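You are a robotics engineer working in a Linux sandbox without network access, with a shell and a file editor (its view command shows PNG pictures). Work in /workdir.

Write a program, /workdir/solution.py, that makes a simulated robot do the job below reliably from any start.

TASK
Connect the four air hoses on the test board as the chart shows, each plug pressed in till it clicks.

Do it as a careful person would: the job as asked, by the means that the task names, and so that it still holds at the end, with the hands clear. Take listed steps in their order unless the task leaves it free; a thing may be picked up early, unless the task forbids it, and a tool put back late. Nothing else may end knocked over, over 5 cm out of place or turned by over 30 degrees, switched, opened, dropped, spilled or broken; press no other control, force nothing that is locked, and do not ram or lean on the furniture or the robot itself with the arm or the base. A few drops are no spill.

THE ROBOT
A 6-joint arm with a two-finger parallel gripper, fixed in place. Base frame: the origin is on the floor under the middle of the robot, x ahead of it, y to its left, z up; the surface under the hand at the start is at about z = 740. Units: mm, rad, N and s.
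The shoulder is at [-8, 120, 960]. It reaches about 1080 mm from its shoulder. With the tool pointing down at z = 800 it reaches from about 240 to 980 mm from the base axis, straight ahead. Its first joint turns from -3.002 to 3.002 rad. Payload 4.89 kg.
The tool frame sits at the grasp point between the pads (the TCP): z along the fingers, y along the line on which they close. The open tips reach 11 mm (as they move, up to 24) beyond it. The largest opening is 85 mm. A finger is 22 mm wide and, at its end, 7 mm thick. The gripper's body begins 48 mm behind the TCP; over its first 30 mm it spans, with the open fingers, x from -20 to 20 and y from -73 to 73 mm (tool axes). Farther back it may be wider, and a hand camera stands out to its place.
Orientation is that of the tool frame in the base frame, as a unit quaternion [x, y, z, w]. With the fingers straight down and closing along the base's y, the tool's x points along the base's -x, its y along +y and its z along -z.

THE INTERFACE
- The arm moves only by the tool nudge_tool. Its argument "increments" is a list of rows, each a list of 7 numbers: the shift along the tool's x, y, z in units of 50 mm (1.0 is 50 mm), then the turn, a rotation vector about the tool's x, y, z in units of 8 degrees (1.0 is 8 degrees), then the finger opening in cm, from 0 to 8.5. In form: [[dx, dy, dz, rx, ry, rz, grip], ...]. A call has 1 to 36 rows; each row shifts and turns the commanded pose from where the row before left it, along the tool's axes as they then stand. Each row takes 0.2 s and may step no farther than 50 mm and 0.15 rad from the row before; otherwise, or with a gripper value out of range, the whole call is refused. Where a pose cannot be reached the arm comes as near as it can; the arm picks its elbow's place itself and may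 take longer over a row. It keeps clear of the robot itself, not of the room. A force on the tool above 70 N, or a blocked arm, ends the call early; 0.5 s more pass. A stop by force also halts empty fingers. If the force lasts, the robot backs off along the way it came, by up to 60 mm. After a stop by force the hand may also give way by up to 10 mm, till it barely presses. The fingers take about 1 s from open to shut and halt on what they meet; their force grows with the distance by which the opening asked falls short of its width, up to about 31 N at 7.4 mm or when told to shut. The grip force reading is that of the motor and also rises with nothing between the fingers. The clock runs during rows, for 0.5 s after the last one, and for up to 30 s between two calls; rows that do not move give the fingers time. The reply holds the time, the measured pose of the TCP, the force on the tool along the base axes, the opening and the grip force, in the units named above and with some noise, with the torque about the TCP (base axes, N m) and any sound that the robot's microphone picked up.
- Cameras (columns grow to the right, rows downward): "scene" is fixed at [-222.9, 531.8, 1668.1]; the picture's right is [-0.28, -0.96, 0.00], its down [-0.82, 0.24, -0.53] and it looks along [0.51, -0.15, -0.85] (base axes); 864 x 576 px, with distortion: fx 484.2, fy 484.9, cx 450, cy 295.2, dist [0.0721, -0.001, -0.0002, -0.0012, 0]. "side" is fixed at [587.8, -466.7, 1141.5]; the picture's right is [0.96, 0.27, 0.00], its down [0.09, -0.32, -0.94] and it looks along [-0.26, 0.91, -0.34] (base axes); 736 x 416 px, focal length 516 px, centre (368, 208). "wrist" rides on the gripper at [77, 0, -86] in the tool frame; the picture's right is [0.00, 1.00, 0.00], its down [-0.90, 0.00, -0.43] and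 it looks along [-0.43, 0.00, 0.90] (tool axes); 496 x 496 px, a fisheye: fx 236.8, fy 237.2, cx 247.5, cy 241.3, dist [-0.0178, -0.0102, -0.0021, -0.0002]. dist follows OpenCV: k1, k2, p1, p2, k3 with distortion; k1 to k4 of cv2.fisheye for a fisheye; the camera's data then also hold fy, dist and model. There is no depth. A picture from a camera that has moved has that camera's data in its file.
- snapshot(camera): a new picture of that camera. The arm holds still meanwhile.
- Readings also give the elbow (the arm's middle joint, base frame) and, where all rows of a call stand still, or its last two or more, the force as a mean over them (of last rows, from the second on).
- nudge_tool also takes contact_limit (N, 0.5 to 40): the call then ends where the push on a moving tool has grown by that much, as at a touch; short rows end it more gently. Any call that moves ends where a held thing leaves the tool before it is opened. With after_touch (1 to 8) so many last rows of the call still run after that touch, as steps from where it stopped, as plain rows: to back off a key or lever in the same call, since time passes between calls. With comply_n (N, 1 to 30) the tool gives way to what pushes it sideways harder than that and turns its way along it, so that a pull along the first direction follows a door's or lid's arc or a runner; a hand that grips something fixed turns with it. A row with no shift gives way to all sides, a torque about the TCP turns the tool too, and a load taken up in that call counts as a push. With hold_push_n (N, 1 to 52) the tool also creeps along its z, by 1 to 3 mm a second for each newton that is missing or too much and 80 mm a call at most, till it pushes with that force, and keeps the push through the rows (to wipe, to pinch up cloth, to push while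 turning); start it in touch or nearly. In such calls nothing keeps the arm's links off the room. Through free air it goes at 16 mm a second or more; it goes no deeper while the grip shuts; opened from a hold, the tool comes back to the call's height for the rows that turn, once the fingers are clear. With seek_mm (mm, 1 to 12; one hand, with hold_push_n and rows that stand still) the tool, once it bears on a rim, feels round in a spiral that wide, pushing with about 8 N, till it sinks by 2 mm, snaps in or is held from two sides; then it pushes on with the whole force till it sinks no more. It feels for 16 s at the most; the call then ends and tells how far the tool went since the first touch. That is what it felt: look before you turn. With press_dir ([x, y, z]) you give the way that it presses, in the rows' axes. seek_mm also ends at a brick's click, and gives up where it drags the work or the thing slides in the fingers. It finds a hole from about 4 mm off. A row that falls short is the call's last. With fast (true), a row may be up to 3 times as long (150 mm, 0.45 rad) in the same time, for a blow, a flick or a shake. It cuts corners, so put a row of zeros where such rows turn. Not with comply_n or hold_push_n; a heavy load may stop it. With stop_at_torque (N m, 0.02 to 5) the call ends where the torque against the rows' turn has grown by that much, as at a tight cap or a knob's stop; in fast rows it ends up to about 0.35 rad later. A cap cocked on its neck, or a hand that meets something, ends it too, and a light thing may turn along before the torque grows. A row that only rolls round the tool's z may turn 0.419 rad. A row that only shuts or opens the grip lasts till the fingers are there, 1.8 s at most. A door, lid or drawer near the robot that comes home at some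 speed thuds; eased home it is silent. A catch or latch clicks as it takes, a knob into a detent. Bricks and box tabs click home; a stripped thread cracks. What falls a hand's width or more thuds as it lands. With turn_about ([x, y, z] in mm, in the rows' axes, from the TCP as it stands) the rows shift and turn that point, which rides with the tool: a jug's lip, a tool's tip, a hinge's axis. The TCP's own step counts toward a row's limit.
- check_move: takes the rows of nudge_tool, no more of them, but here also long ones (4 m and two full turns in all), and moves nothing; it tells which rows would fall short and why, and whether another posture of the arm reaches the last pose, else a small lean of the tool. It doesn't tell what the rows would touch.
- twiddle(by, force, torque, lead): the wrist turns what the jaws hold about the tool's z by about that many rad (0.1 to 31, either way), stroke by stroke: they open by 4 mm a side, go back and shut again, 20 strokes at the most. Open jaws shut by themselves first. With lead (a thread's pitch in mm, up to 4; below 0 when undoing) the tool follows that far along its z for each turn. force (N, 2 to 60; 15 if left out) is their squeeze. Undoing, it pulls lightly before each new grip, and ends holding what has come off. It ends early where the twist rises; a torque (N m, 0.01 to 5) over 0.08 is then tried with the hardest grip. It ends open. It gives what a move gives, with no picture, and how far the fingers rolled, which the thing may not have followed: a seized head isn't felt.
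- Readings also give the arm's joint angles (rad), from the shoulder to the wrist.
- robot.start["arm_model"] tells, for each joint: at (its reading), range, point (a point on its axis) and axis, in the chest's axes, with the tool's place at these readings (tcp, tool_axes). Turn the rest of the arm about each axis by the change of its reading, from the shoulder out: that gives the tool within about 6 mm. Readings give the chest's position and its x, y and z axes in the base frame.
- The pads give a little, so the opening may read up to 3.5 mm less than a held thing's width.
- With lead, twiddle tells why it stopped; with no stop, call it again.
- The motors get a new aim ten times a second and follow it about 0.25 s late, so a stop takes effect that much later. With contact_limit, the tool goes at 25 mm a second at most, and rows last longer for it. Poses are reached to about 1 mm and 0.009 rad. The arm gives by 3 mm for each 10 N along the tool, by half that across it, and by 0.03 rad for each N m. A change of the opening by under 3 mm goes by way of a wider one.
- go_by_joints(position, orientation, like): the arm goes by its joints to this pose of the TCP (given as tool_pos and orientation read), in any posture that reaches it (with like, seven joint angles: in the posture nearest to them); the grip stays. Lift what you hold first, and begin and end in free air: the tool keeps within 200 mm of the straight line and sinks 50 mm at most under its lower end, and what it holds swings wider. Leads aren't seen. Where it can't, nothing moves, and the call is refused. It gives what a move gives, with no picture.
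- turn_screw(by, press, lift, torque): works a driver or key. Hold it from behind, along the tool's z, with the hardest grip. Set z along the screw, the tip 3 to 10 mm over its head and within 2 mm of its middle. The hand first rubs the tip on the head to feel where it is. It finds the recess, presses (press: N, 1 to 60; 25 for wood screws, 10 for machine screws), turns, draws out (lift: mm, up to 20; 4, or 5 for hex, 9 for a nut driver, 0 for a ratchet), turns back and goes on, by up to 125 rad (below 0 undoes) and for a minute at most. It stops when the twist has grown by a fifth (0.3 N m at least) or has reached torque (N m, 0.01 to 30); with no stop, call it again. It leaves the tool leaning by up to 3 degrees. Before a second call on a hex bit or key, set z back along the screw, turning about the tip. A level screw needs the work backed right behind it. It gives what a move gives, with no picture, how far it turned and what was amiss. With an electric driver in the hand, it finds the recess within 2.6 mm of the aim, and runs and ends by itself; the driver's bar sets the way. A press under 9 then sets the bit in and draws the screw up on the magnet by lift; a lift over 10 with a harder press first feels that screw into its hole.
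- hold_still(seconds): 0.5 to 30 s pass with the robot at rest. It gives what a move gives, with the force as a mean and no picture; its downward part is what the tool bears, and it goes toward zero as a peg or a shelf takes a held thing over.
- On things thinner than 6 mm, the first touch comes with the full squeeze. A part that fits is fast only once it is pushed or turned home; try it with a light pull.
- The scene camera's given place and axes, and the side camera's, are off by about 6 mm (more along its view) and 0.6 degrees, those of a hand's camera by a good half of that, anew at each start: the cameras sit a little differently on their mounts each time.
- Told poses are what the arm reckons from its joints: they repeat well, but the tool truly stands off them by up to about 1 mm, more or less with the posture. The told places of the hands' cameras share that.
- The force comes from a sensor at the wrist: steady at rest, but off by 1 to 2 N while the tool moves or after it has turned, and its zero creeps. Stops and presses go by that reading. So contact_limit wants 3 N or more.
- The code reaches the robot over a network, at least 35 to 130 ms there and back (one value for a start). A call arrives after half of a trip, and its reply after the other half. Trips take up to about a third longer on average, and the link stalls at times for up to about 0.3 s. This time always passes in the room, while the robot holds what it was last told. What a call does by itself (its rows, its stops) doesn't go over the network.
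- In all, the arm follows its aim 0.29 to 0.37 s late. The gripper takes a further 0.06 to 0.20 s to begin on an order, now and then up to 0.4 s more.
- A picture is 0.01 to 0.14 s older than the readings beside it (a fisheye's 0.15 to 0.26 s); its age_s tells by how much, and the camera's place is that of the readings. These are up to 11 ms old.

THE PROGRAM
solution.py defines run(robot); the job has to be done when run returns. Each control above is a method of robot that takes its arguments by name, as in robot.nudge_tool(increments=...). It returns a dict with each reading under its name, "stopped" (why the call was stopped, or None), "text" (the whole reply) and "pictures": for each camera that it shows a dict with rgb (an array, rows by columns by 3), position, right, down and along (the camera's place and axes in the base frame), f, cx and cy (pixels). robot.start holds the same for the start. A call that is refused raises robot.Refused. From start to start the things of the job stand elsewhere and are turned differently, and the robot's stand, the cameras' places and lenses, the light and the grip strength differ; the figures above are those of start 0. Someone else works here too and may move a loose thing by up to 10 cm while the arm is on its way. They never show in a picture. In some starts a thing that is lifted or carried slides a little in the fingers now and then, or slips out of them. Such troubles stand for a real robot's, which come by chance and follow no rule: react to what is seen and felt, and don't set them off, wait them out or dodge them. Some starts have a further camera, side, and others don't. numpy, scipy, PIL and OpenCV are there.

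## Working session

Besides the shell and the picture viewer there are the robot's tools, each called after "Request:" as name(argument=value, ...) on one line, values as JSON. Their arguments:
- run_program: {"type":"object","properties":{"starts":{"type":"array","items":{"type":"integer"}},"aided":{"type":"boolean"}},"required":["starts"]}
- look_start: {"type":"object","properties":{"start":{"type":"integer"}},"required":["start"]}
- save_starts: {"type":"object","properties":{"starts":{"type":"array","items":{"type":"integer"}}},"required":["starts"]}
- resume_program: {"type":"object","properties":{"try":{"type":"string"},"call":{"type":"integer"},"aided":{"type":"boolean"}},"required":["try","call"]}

Start 0 reads:
clock: 0.0
tool_pos: [480.0, 393.0, 1029.5]
orientation: [0.0, 1.0, 0.0, 0.0]
contact_force: [0.0, 0.0, 0.0]
wrist_torque: [0.0, 0.0, 0.0]
opening: 85.3
gripper_force: 0.0
joint angles: [0.517, 0.194, 0.0, 1.649, 1.843, 1.571, 0.517]
elbow: [127.9, 47.0, 1376.9]
chest position: [-0.0, -0.1, 959.9]
chest axes: [[1.0, 0.0, 0.0], [0.0, 1.0, 0.0], [0.0, 0.0, 1.0]]
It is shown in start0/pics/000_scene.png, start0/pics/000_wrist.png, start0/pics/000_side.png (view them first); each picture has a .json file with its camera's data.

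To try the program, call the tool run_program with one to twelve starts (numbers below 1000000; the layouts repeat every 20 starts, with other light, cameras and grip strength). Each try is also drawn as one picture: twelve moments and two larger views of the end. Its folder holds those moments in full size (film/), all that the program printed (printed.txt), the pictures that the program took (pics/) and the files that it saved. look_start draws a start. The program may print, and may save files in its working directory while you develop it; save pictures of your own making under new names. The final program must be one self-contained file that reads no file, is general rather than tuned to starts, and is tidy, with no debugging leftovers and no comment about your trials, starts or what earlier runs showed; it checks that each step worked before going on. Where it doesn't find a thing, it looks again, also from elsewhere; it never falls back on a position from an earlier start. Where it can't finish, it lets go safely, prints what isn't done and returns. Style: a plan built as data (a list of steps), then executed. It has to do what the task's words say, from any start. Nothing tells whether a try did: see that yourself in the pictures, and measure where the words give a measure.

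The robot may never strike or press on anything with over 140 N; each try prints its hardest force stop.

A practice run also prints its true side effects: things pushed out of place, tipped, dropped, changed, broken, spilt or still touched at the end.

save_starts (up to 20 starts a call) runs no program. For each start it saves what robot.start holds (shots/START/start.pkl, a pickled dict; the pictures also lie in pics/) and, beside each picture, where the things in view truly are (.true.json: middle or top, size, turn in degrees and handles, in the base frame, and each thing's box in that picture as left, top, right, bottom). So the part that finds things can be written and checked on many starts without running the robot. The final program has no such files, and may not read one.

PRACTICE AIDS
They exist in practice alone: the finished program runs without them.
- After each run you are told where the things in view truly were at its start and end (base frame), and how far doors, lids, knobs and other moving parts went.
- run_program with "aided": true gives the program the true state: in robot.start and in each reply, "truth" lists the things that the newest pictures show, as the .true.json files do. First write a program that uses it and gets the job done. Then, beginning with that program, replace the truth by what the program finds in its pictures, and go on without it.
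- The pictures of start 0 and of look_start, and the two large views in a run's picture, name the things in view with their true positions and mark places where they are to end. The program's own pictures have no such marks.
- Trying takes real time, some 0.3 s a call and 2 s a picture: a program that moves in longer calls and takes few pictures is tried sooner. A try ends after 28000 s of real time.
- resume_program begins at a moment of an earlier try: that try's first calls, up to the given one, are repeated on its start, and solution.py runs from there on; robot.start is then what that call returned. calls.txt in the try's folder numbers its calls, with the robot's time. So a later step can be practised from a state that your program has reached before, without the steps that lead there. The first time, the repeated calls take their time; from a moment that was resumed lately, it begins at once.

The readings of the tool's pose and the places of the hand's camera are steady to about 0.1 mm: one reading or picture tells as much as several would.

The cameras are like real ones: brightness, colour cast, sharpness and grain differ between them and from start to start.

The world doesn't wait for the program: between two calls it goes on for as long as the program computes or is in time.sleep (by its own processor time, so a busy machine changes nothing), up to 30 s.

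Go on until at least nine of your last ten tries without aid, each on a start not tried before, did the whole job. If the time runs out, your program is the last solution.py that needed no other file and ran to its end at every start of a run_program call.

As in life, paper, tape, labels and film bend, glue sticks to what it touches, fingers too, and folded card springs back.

```bash
cd /workdir; ls -laR . | head -50; cat start0/pics/*.json; nproc; python3 -V; pip list 2>/dev/null
```

```text
.:
total 16
drwxr-xr-x  4 agent agent 4096 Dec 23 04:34 .
drwxr-xr-x 22 root  root  4096 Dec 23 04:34 ..
drwxr-xr-x  2 agent agent 4096 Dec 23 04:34 pics
drwxr-xr-x  3 agent agent 4096 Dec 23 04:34 start0

./pics:
total 8
drwxr-xr-x 2 agent agent 4096 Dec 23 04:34 .
drwxr-xr-x 4 agent agent 4096 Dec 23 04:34 ..

./start0:
total 12
drwxr-xr-x 3 agent agent 4096 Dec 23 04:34 .
drwxr-xr-x 4 agent agent 4096 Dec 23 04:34 ..
drwxr-xr-x 2 agent agent 4096 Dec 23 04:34 pics

./start0/pics:
total 1264
drwxr-xr-x 2 agent agent   4096 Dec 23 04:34 .
drwxr-xr-x 3 agent agent   4096 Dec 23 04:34 ..
-rw-r--r-- 1 agent agent    277 Jan  1  1970 000_scene.json
-rw-r--r-- 1 agent agent 543965 Jan  1  1970 000_scene.png
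-rw-r--r-- 1 agent agent    196 Jan  1  1970 000_side.json
-rw-r--r-- 1 agent agent 417385 Jan  1  1970 000_side.png
-rw-r--r-- 1 agent agent    270 Jan  1  1970 000_wrist.json
-rw-r--r-- 1 agent agent 310271 Jan  1  1970 000_wrist.png
{"position": [-222.9, 531.8, 1668.1], "right": [-0.2774, -0.9607, 0.0], "down": [-0.8164, 0.2357, -0.5273], "along": [0.5066, -0.1463, -0.8497], "f": 484.2, "cx": 450.0, "cy": 295.2, "fy": 484.9, "dist": [0.0721, -0.001, -0.0002, -0.0012, 0], "model": "radial", "age_s": 0.028}{"position": [587.8, -466.7, 1141.5], "right": [0.9623, 0.2721, 0.0], "down": [0.0914, -0.3232, -0.9419], "along": [-0.2563, 0.9064, -0.3358], "f": 515.9, "cx": 368.0, "cy": 208.0, "age_s": 0.024}{"position": [402.8, 393.8, 1116.3], "right": [-0.0011, 1.0, 0.0015], "down": [0.903, 0.0004, 0.4297], "along": [0.4297, 0.0019, -0.903], "f": 236.8, "cx": 247.5, "cy": 241.3, "fy": 237.2, "dist": [-0.0178, -0.0102, -0.0021, -0.0002], "model": "fisheye", "age_s": 0.177}2
Python 3.13.15
```

View /workdir/start0/pics/000_scene.png

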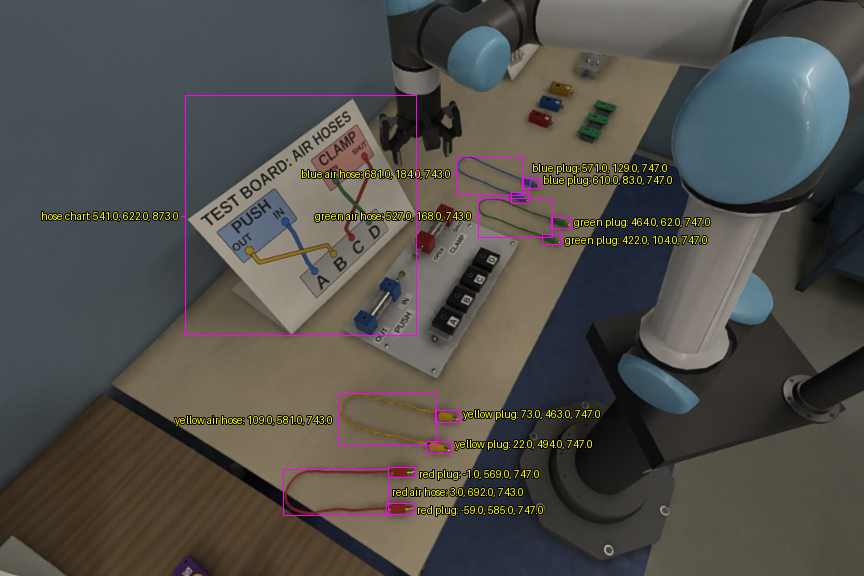

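View /workdir/start0/pics/000_wrist.png

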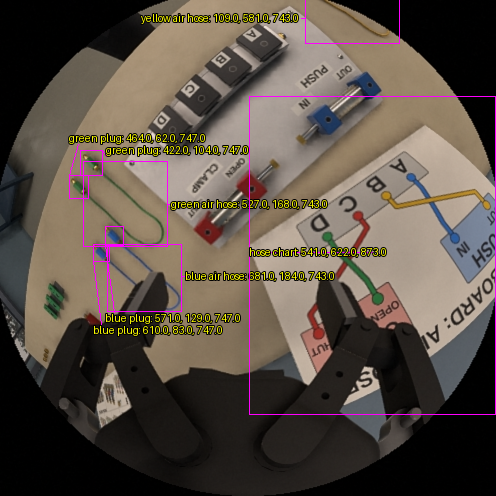

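View /workdir/start0/pics/000_side.png

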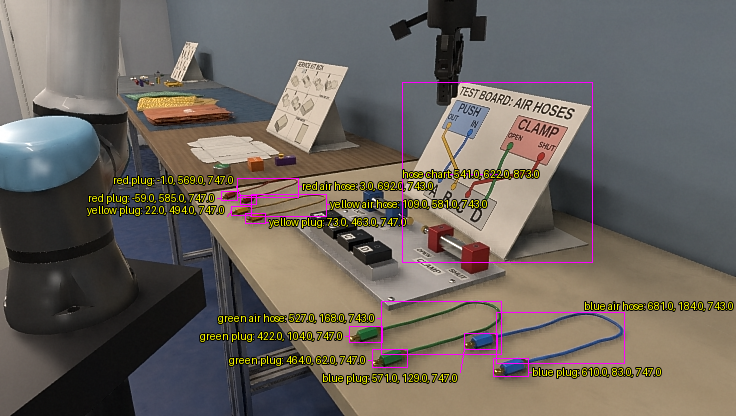

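Request:
save_starts(starts=[0,1,2,3,4,5,6,7,8,9,10,11,12,13,14,15,16,17,18,19])

```text
shots/0: start.pkl, pics/000_scene.true.json, pics/000_wrist.true.json, pics/000_side.true.json
shots/1: start.pkl, pics/000_scene.true.json, pics/000_wrist.true.json, pics/000_side.true.json
shots/2: start.pkl, pics/000_scene.true.json, pics/000_wrist.true.json, pics/000_side.true.json
shots/3: start.pkl, pics/000_scene.true.json, pics/000_wrist.true.json, pics/000_side.true.json
shots/4: start.pkl, pics/000_scene.true.json, pics/000_wrist.true.json, pics/000_side.true.json
shots/5: start.pkl, pics/000_scene.true.json, pics/000_wrist.true.json, pics/000_side.true.json
shots/6: start.pkl, pics/000_scene.true.json, pics/000_wrist.true.json, pics/000_side.true.json
shots/7: start.pkl, pics/000_scene.true.json, pics/000_wrist.true.json, pics/000_side.true.json
shots/8: start.pkl, pics/000_scene.true.json, pics/000_wrist.true.json, pics/000_side.true.json
shots/9: start.pkl, pics/000_scene.true.json, pics/000_wrist.true.json, pics/000_side.true.json
shots/10: start.pkl, pics/000_scene.true.json, pics/000_wrist.true.json, pics/000_side.true.json
shots/11: start.pkl, pics/000_scene.true.json, pics/000_wrist.true.json, pics/000_side.true.json
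shots/12: start.pkl, pics/000_scene.true.json, pics/000_wrist.true.json, pics/000_side.true.json
shots/13: start.pkl, pics/000_scene.true.json, pics/000_wrist.true.json, pics/000_side.true.json
shots/14: start.pkl, pics/000_scene.true.json, pics/000_wrist.true.json, pics/000_side.true.json
shots/15: start.pkl, pics/000_scene.true.json, pics/000_wrist.true.json, pics/000_side.true.json
shots/16: start.pkl, pics/000_scene.true.json, pics/000_wrist.true.json, pics/000_side.true.json
shots/17: start.pkl, pics/000_scene.true.json, pics/000_wrist.true.json, pics/000_side.true.json
shots/18: start.pkl, pics/000_scene.true.json, pics/000_wrist.true.json, pics/000_side.true.json
shots/19: start.pkl, pics/000_scene.true.json, pics/000_wrist.true.json, pics/000_side.true.json
```

```bash
cd /workdir; ls -R shots | head -40; python3 -c "
import numpy, scipy, cv2, PIL; print(numpy.__version__, scipy.__version__, cv2.__version__, PIL.__version__)"; free -g
```

```text
shots:
0
1
10
11
12
13
14
15
16
17
18
19
2
3
4
5
6
7
8
9

shots/0:
pics
start.pkl

shots/0/pics:
000_scene.json
000_scene.png
000_scene.true.json
000_side.json
000_side.png
000_side.true.json
000_wrist.json
000_wrist.png
000_wrist.true.json

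shots/1:
pics
start.pkl
2.3.5 1.16.1 4.12.0 12.3.0
               total        used        free      shared  buff/cache   available
Mem:               3           0           3           0           0           3
Swap:              0           0           0
```

```bash
cd /workdir; cat shots/0/pics/000_scene.true.json; echo; cat shots/0/pics/000_wrist.true.json; python3 -c "
import pickle
s=pickle.load(open('shots/0/start.pkl','rb'))
for k,v in s.items():
    if k=='pictures':
        for c,p in v.items(): print(c,{a:(b if a!='rgb' else b.shape) for a,b in p.items()})
    else: print(k,v)
for i in range(20):
    s=pickle.load(open(f'shots/{i}/start.pkl','rb'))
    print(i,s['tool_pos'],s['orientation'],s['chest_position'] if 'chest_position' in s else '',[(c,p['rgb'].shape,p['position'],p['f']) for c,p in s['pictures'].items()])
"
```

```text
{"time_s": 0.0, "things": [{"name": "blue air hose", "centre": [681.0, 184.0, 743.0], "corners": [[627.0, 98.0, 747.0], [755.0, 214.0, 742.0], [722.0, 249.0, 742.0], [588.0, 144.0, 747.0]], "top_z": 747.0, "box": [457, 156, 523, 195]}, {"name": "blue plug", "centre": [571.0, 129.0, 747.0], "size": [16.0, 14.0, 47.0], "yaw": -49.0, "tilt": 90, "foot_top_z": [740.0, 754.0], "box": [511, 192, 528, 203]}, {"name": "blue plug", "centre": [610.0, 83.0, 747.0], "size": [16.0, 14.0, 47.0], "yaw": -49.0, "tilt": 90, "foot_top_z": [740.0, 754.0], "box": [522, 178, 539, 188]}, {"name": "yellow air hose", "centre": [109.0, 581.0, 743.0], "corners": [[33.0, 514.0, 747.0], [85.0, 482.0, 747.0], [168.0, 637.0, 742.0], [132.0, 656.0, 742.0]], "top_z": 747.0, "box": [339, 393, 436, 445]}, {"name": "yellow plug", "centre": [22.0, 494.0, 747.0], "size": [16.0, 14.0, 47.0], "yaw": -31.0, "tilt": 90, "foot_top_z": [740.0, 754.0], "box": [426, 441, 451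, 453]}, {"name": "yellow plug", "centre": [73.0, 463.0, 747.0], "size": [16.0, 14.0, 47.0], "yaw": -31.0, "tilt": 90, "foot_top_z": [740.0, 754.0], "box": [435, 410, 459, 422]}, {"name": "red air hose", "centre": [3.0, 692.0, 743.0], "corners": [[-53.0, 607.0, 747.0], [5.0, 591.0, 747.0], [47.0, 752.0, 742.0], [5.0, 771.0, 742.0]], "top_z": 747.0, "box": [283, 469, 388, 515]}, {"name": "red plug", "centre": [-59.0, 585.0, 747.0], "size": [16.0, 14.0, 47.0], "yaw": -16.0, "tilt": 90, "foot_top_z": [740.0, 754.0], "box": [386, 503, 413, 514]}, {"name": "red plug", "centre": [-1.0, 569.0, 747.0], "size": [16.0, 14.0, 47.0], "yaw": -16.0, "tilt": 90, "foot_top_z": [740.0, 754.0], "box": [388, 467, 415, 477]}, {"name": "green air hose", "centre": [527.0, 168.0, 743.0], "corners": [[438.0, 120.0, 747.0], [480.0, 78.0, 747.0], [593.0, 204.0, 742.0], [563.0, 239.0, 742.0]], "top_z": 747.0, "box": [478, 198, 552, 237]}, {"name": "green plug", "centre": [422.0, 104.0, 747.0], "size": [16.0, 14.0, 47.0], "yaw": -45.0, "tilt": 90, "foot_top_z": [740.0, 754.0], "box": [542, 234, 561, 244]}, {"name": "green plug", "centre": [464.0, 62.0, 747.0], "size": [16.0, 14.0, 47.0], "yaw": -45.0, "tilt": 90, "foot_top_z": [740.0, 754.0], "box": [551, 217, 570, 228]}, {"name": "hose chart", "centre": [541.0, 622.0, 873.0], "size": [420.0, 193.0, 265.0], "yaw": -53.0, "tilt": 0, "foot_top_z": [740.0, 1005.0], "box": [185, 95, 416, 335]}]}
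{"time_s": 0.0, "things": [{"name": "blue air hose", "centre": [681.0, 184.0, 743.0], "corners": [[627.0, 98.0, 747.0], [755.0, 214.0, 742.0], [722.0, 249.0, 742.0], [588.0, 144.0, 747.0]], "top_z": 747.0, "box": [107, 244, 181, 311]}, {"name": "blue plug", "centre": [571.0, 129.0, 747.0], "size": [16.0, 14.0, 47.0], "yaw": -49.0, "tilt": 90, "foot_top_z": [740.0, 754.0], "box": [105, 226, 123, 245]}, {"name": "blue plug", "centre": [610.0, 83.0, 747.0], "size": [16.0, 14.0, 47.0], "yaw": -49.0, "tilt": 90, "foot_top_z": [740.0, 754.0], "box": [93, 244, 109, 261]}, {"name": "yellow air hose", "centre": [109.0, 581.0, 743.0], "corners": [[33.0, 514.0, 747.0], [85.0, 482.0, 747.0], [168.0, 637.0, 742.0], [132.0, 656.0, 742.0]], "top_z": 747.0, "box": [305, -11, 399, 43]}, {"name": "yellow plug", "centre": [22.0, 494.0, 747.0], "size": [16.0, 14.0, 47.0], "yaw": -31.0, "tilt": 90, "foot_top_z": [740.0, 754.0]}, {"name": "yellow plug", "centre": [73.0, 463.0, 747.0], "size": [16.0, 14.0, 47.0], "yaw": -31.0, "tilt": 90, "foot_top_z": [740.0, 754.0]}, {"name": "red air hose", "centre": [3.0, 692.0, 743.0], "corners": [[-53.0, 607.0, 747.0], [5.0, 591.0, 747.0], [47.0, 752.0, 742.0], [5.0, 771.0, 742.0]], "top_z": 747.0}, {"name": "red plug", "centre": [-59.0, 585.0, 747.0], "size": [16.0, 14.0, 47.0], "yaw": -16.0, "tilt": 90, "foot_top_z": [740.0, 754.0]}, {"name": "red plug", "centre": [-1.0, 569.0, 747.0], "size": [16.0, 14.0, 47.0], "yaw": -16.0, "tilt": 90, "foot_top_z": [740.0, 754.0]}, {"name": "green air hose", "centre": [527.0, 168.0, 743.0], "corners": [[438.0, 120.0, 747.0], [480.0, 78.0, 747.0], [593.0, 204.0, 742.0], [563.0, 239.0, 742.0]], "top_z": 747.0, "box": [83, 161, 167, 246]}, {"name": "green plug", "centre": [422.0, 104.0, 747.0], "size": [16.0, 14.0, 47.0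], "yaw": -45.0, "tilt": 90, "foot_top_z": [740.0, 754.0], "box": [80, 150, 102, 175]}, {"name": "green plug", "centre": [464.0, 62.0, 747.0], "size": [16.0, 14.0, 47.0], "yaw": -45.0, "tilt": 90, "foot_top_z": [740.0, 754.0], "box": [69, 175, 88, 198]}, {"name": "hose chart", "centre": [541.0, 622.0, 873.0], "size": [420.0, 193.0, 265.0], "yaw": -53.0, "tilt": 0, "foot_top_z": [740.0, 1005.0], "box": [249, 96, 495, 414]}]}stopped None
text clock: 0.0
tool_pos: [480.0, 393.0, 1029.5]
orientation: [0.0, 1.0, 0.0, 0.0]
contact_force: [0.0, 0.0, 0.0]
wrist_torque: [0.0, 0.0, 0.0]
opening: 85.3
gripper_force: 0.0
joint angles: [0.517, 0.194, 0.0, 1.649, 1.843, 1.571, 0.517]
elbow: [127.9, 47.0, 1376.9]
chest position: [-0.0, -0.1, 959.9]
chest axes: [[1.0, 0.0, 0.0], [0.0, 1.0, 0.0], [0.0, 0.0, 1.0]]
clock 0.0
tool_pos [480.0, 393.0, 1029.5]
orientation [0.0, 1.0, 0.0, 0.0]
contact_force [0.0, 0.0, 0.0]
wrist_torque [0.0, 0.0, 0.0]
opening 85.3
gripper_force 0.0
joint angles [0.517, 0.194, 0.0, 1.649, 1.843, 1.571, 0.517]
elbow [127.9, 47.0, 1376.9]
chest position [-0.0, -0.1, 959.9]
chest axes [[1.0, 0.0, 0.0], [0.0, 1.0, 0.0], [0.0, 0.0, 1.0]]
scene {'position': array([-222.9,  531.8, 1668.1]), 'right': array([-0.2774, -0.9607,  0.    ]), 'down': array([-0.8164,  0.2357, -0.5273]), 'along': array([ 0.5066, -0.1463, -0.8497]), 'f': 484.2, 'cx': 450.0, 'cy': 295.2, 'fy': 484.9, 'dist': array([ 0.0721, -0.001 , -0.0002, -0.0012,  0.    ]), 'model': 'radial', 'age_s': 0.028, 'rgb': (576, 864, 3)}
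wrist {'position': array([ 402.8,  393.8, 1116.3]), 'right': array([-0.0011,  1.    ,  0.0015]), 'down': array([9.030e-01, 4.000e-04, 4.297e-01]), 'along': array([ 0.4297,  0.0019, -0.903 ]), 'f': 236.8, 'cx': 247.5, 'cy': 241.3, 'fy': 237.2, 'dist': array([-0.0178, -0.0102, -0.0021, -0.0002]), 'model': 'fisheye', 'age_s': 0.177, 'rgb': (496, 496, 3)}
side {'position': array([ 587.8, -466.7, 1141.5]), 'right': array([0.9623, 0.2721, 0.    ]), 'down': array([ 0.0914, -0.3232, -0.9419]), 'along': array([-0.2563,  0.9064, -0.3358]), 'f': 515.9, 'cx': 368.0, 'cy': 208.0, 'age_s': 0.024, 'rgb': (416, 736, 3)}
arm_model {'at': [0.51732, 0.19373, 0.0, 1.64969, 1.84307, 1.57027, 0.51697], 'range': [[-2.96706, 2.96706], [-1.65806, 1.95477], [0.0, 0.0], [0.03491, 2.86234], [-1.15192, 4.76475], [-2.96706, 2.96706], [-3.05433, 3.05433]], 'point': [[60.0, 0.0, 0.0], [-8.2, 119.9, 0.0], [-8.2, 119.9, 0.0], [127.7, 46.6, 417.0], [455.8, 233.2, 311.5], [393.0, 343.6, 311.5], [479.8, 393.1, 211.4]], 'axis': [[0.0, 0.0, 1.0], [-0.4945, 0.8692, 0.0], [0.0, 0.0, 0.0], [-0.4945, 0.8692, 0.0], [0.4945, -0.8692, 0.0], [-0.8692, -0.4945, 0.0004], [-0.0006, 0.0002, -1.0]], 'slides': [False, False, False, False, False, False, False], 'tcp': [479.8, 393.1, 69.4], 'tool_axes': [[-1.0, -0.0003, 0.0006], [-0.0003, 1.0, 0.0002], [-0.0006, 0.0002, -1.0]]}
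0 [480.0, 393.0, 1029.5] [0.0, 1.0, 0.0, 0.0]  [('scene', (576, 864, 3), array([-222.9,  531.8, 1668.1]), 484.2), ('wrist', (496, 496, 3), array([ 402.8,  393.8, 1116.3]), 236.8), ('side', (416, 736, 3), array([ 587.8, -466.7, 1141.5]), 515.9)]
1 [65.2, 575.1, 1060.1] [0.001, 1.0, -0.001, 0.0]  [('scene', (576, 864, 3), array([ 497.3, -231.8, 1665.4]), 491.2), ('wrist', (496, 496, 3), array([ -12.6,  575.5, 1147.3]), 236.8), ('side', (416, 736, 3), array([-558.8,  305.6, 1189. ]), 544.1)]
2 [78.7, 479.9, 1036.3] [0.0, 1.0, 0.0, 0.0]  [('scene', (576, 864, 3), array([ 324.6, -296.4, 1572.4]), 581.2), ('wrist', (496, 496, 3), array([   1.7,  479.1, 1123.2]), 236.8), ('side', (416, 736, 3), array([ 743.7, -771.3, 1399.3]), 571.5)]
3 [544.5, 292.7, 1103.7] [-0.001, 1.0, 0.0, 0.001]  [('scene', (576, 864, 3), array([ 848.3, -466.3, 1073.8]), 740.3), ('wrist', (496, 496, 3), array([ 466.7,  293.2, 1190.4]), 236.8), ('side', (416, 736, 3), array([-469.6,  650.8, 1247.3]), 480.8)]
4 [547.8, 227.9, 1046.9] [0.0, 1.0, -0.001, 0.0]  [('scene', (576, 864, 3), array([-265.2,  707. , 1615. ]), 556.4), ('wrist', (496, 496, 3), array([ 471.1,  228.7, 1133.9]), 236.8), ('side', (416, 736, 3), array([-875. ,  792.9, 1184.5]), 571.5)]
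5 [236.7, 450.6, 1094.2] [0.0, 1.0, 0.0, 0.0]  [('scene', (576, 864, 3), array([ 561.2, -446.3, 1475.6]), 574.3), ('wrist', (496, 496, 3), array([ 159.5,  451.2, 1180.7]), 236.8), ('side', (416, 736, 3), array([-507.8,  317.2, 1102.8]), 571.5)]
6 [541.1, 248.8, 1101.5] [0.0, 1.0, 0.0, 0.001]  [('scene', (576, 864, 3), array([-280.7,  705.7, 1433.1]), 525.2), ('wrist', (496, 496, 3), array([ 464.2,  247.8, 1188.4]), 236.8), ('side', (416, 736, 3), array([ 574.2, -549.9, 1167. ]), 492.7)]
7 [104.8, 579.3, 1072.2] [0.0, 1.0, 0.0, 0.0]  [('scene', (576, 864, 3), array([-425.3,  819. , 1194.6]), 760.0), ('wrist', (496, 496, 3), array([  27.3,  579.9, 1159.2]), 236.8), ('side', (416, 736, 3), array([ 471.4, -383.6, 1194.8]), 490.0)]
8 [481.1, -22.7, 1019.6] [0.0, 1.0, 0.0, 0.001]  [('scene', (576, 864, 3), array([-454. ,  415.4, 1133. ]), 777.3), ('wrist', (496, 496, 3), array([ 403.5,  -23.5, 1106.4]), 236.8), ('side', (416, 736, 3), array([ 428.4, -536.2, 1132.8]), 571.5)]
9 [21.2, 440.2, 1042.1] [-0.001, 1.0, 0.0, -0.001]  [('scene', (576, 864, 3), array([-453.8,  846.5, 1175.1]), 769.0), ('wrist', (496, 496, 3), array([ -55.9,  439.7, 1129.3]), 236.8), ('side', (416, 736, 3), array([ 262.5, -449.9, 1246.7]), 571.5)]
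10 [472.1, 295.3, 1031.6] [0.0, 1.0, 0.0, 0.0]  [('scene', (576, 864, 3), array([-275.3,  760.9, 1430.2]), 545.2), ('wrist', (496, 496, 3), array([ 396. ,  294.9, 1118.5]), 236.8), ('side', (416, 736, 3), array([ 331.3, -603.2, 1288.4]), 505.1)]
11 [537.2, 78.7, 1089.7] [0.0, 1.0, 0.001, 0.001]  [('scene', (576, 864, 3), array([  -6.1,  475.1, 1710. ]), 512.3), ('wrist', (496, 496, 3), array([ 460.3,   79.3, 1176.3]), 236.8), ('side', (416, 736, 3), array([-666.5,  788.9, 1251. ]), 571.5)]
12 [583.1, 196.8, 998.8] [0.0, 1.0, 0.0, 0.0]  [('scene', (576, 864, 3), array([ 354.2, -421.8, 1399.3]), 764.4), ('wrist', (496, 496, 3), array([ 507. ,  197. , 1085.9]), 236.8), ('side', (416, 736, 3), array([-396.6,  710.5, 1255.2]), 444.8)]
13 [400.3, 443.9, 1031.9] [0.0, 1.0, 0.0, 0.0]  [('scene', (576, 864, 3), array([-328.3,  453. , 1636.7]), 541.2), ('wrist', (496, 496, 3), array([ 322.8,  443.7, 1118.9]), 236.8), ('side', (416, 736, 3), array([ 796.3, -770.9, 1447.3]), 571.5)]
14 [547.4, 340.2, 1067.8] [0.0, 1.0, 0.0, 0.0]  [('scene', (576, 864, 3), array([-544.3,  398.9, 1095.6]), 777.3), ('wrist', (496, 496, 3), array([ 470.9,  339.3, 1154.5]), 236.8), ('side', (416, 736, 3), array([ 742.6, -896.7, 1173.3]), 571.5)]
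15 [72.8, 488.0, 1050.6] [0.0, 1.0, 0.0, 0.0]  [('scene', (576, 864, 3), array([ 582. , -361.5, 1414.1]), 563.2), ('wrist', (496, 496, 3), array([  -3.1,  487.8, 1137.3]), 236.8), ('side', (416, 736, 3), array([-308.8,  987.6, 1223.4]), 484.6)]
16 [265.5, 371.3, 1016.0] [-0.001, 1.0, 0.0, 0.0]  [('scene', (576, 864, 3), array([ 527.6, -593.3, 1069.8]), 777.3), ('wrist', (496, 496, 3), array([ 188.4,  370.6, 1102.8]), 236.8), ('side', (416, 736, 3), array([-647.2,  487.7, 1146.2]), 571.5)]
17 [277.8, 429.9, 1002.0] [-0.001, 1.0, -0.001, -0.001]  [('scene', (576, 864, 3), array([ 873. , -568.2, 1679.7]), 777.3), ('wrist', (496, 496, 3), array([ 200.7,  430.5, 1088.6]), 236.8), ('side', (416, 736, 3), array([-409.1,  567.8, 1225.9]), 501.1)]
18 [642.4, -11.6, 1009.0] [0.0, 1.0, 0.0, 0.0]  [('scene', (576, 864, 3), array([ 871.6, -446.3, 1103.6]), 735.8), ('wrist', (496, 496, 3), array([ 565.1,  -11.1, 1096. ]), 236.8), ('side', (416, 736, 3), array([-482. ,  631.4, 1103.8]), 500.6)]
19 [237.1, 372.7, 1101.3] [0.0, 1.0, 0.001, 0.001]  [('scene', (576, 864, 3), array([  497.2, -1026.8,  1896.9]), 777.3), ('wrist', (496, 496, 3), array([ 160. ,  372.6, 1187.5]), 236.8), ('side', (416, 736, 3), array([-461. ,  461. , 1152.3]), 512.3)]
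```

```bash
cd /workdir; mkdir -p v; python3 -c "
import cv2,numpy as np
for k in range(5):
    ims=[cv2.imread(f'shots/{i}/pics/000_scene.png') for i in range(4*k,4*k+4)]
    ims=[cv2.resize(i,(864,576)) for i in ims]
    cv2.imwrite(f'v/scene{k}.png',np.vstack([np.hstack(ims[:2]),np.hstack(ims[2:])]))
"
```

```text
(no output)
```

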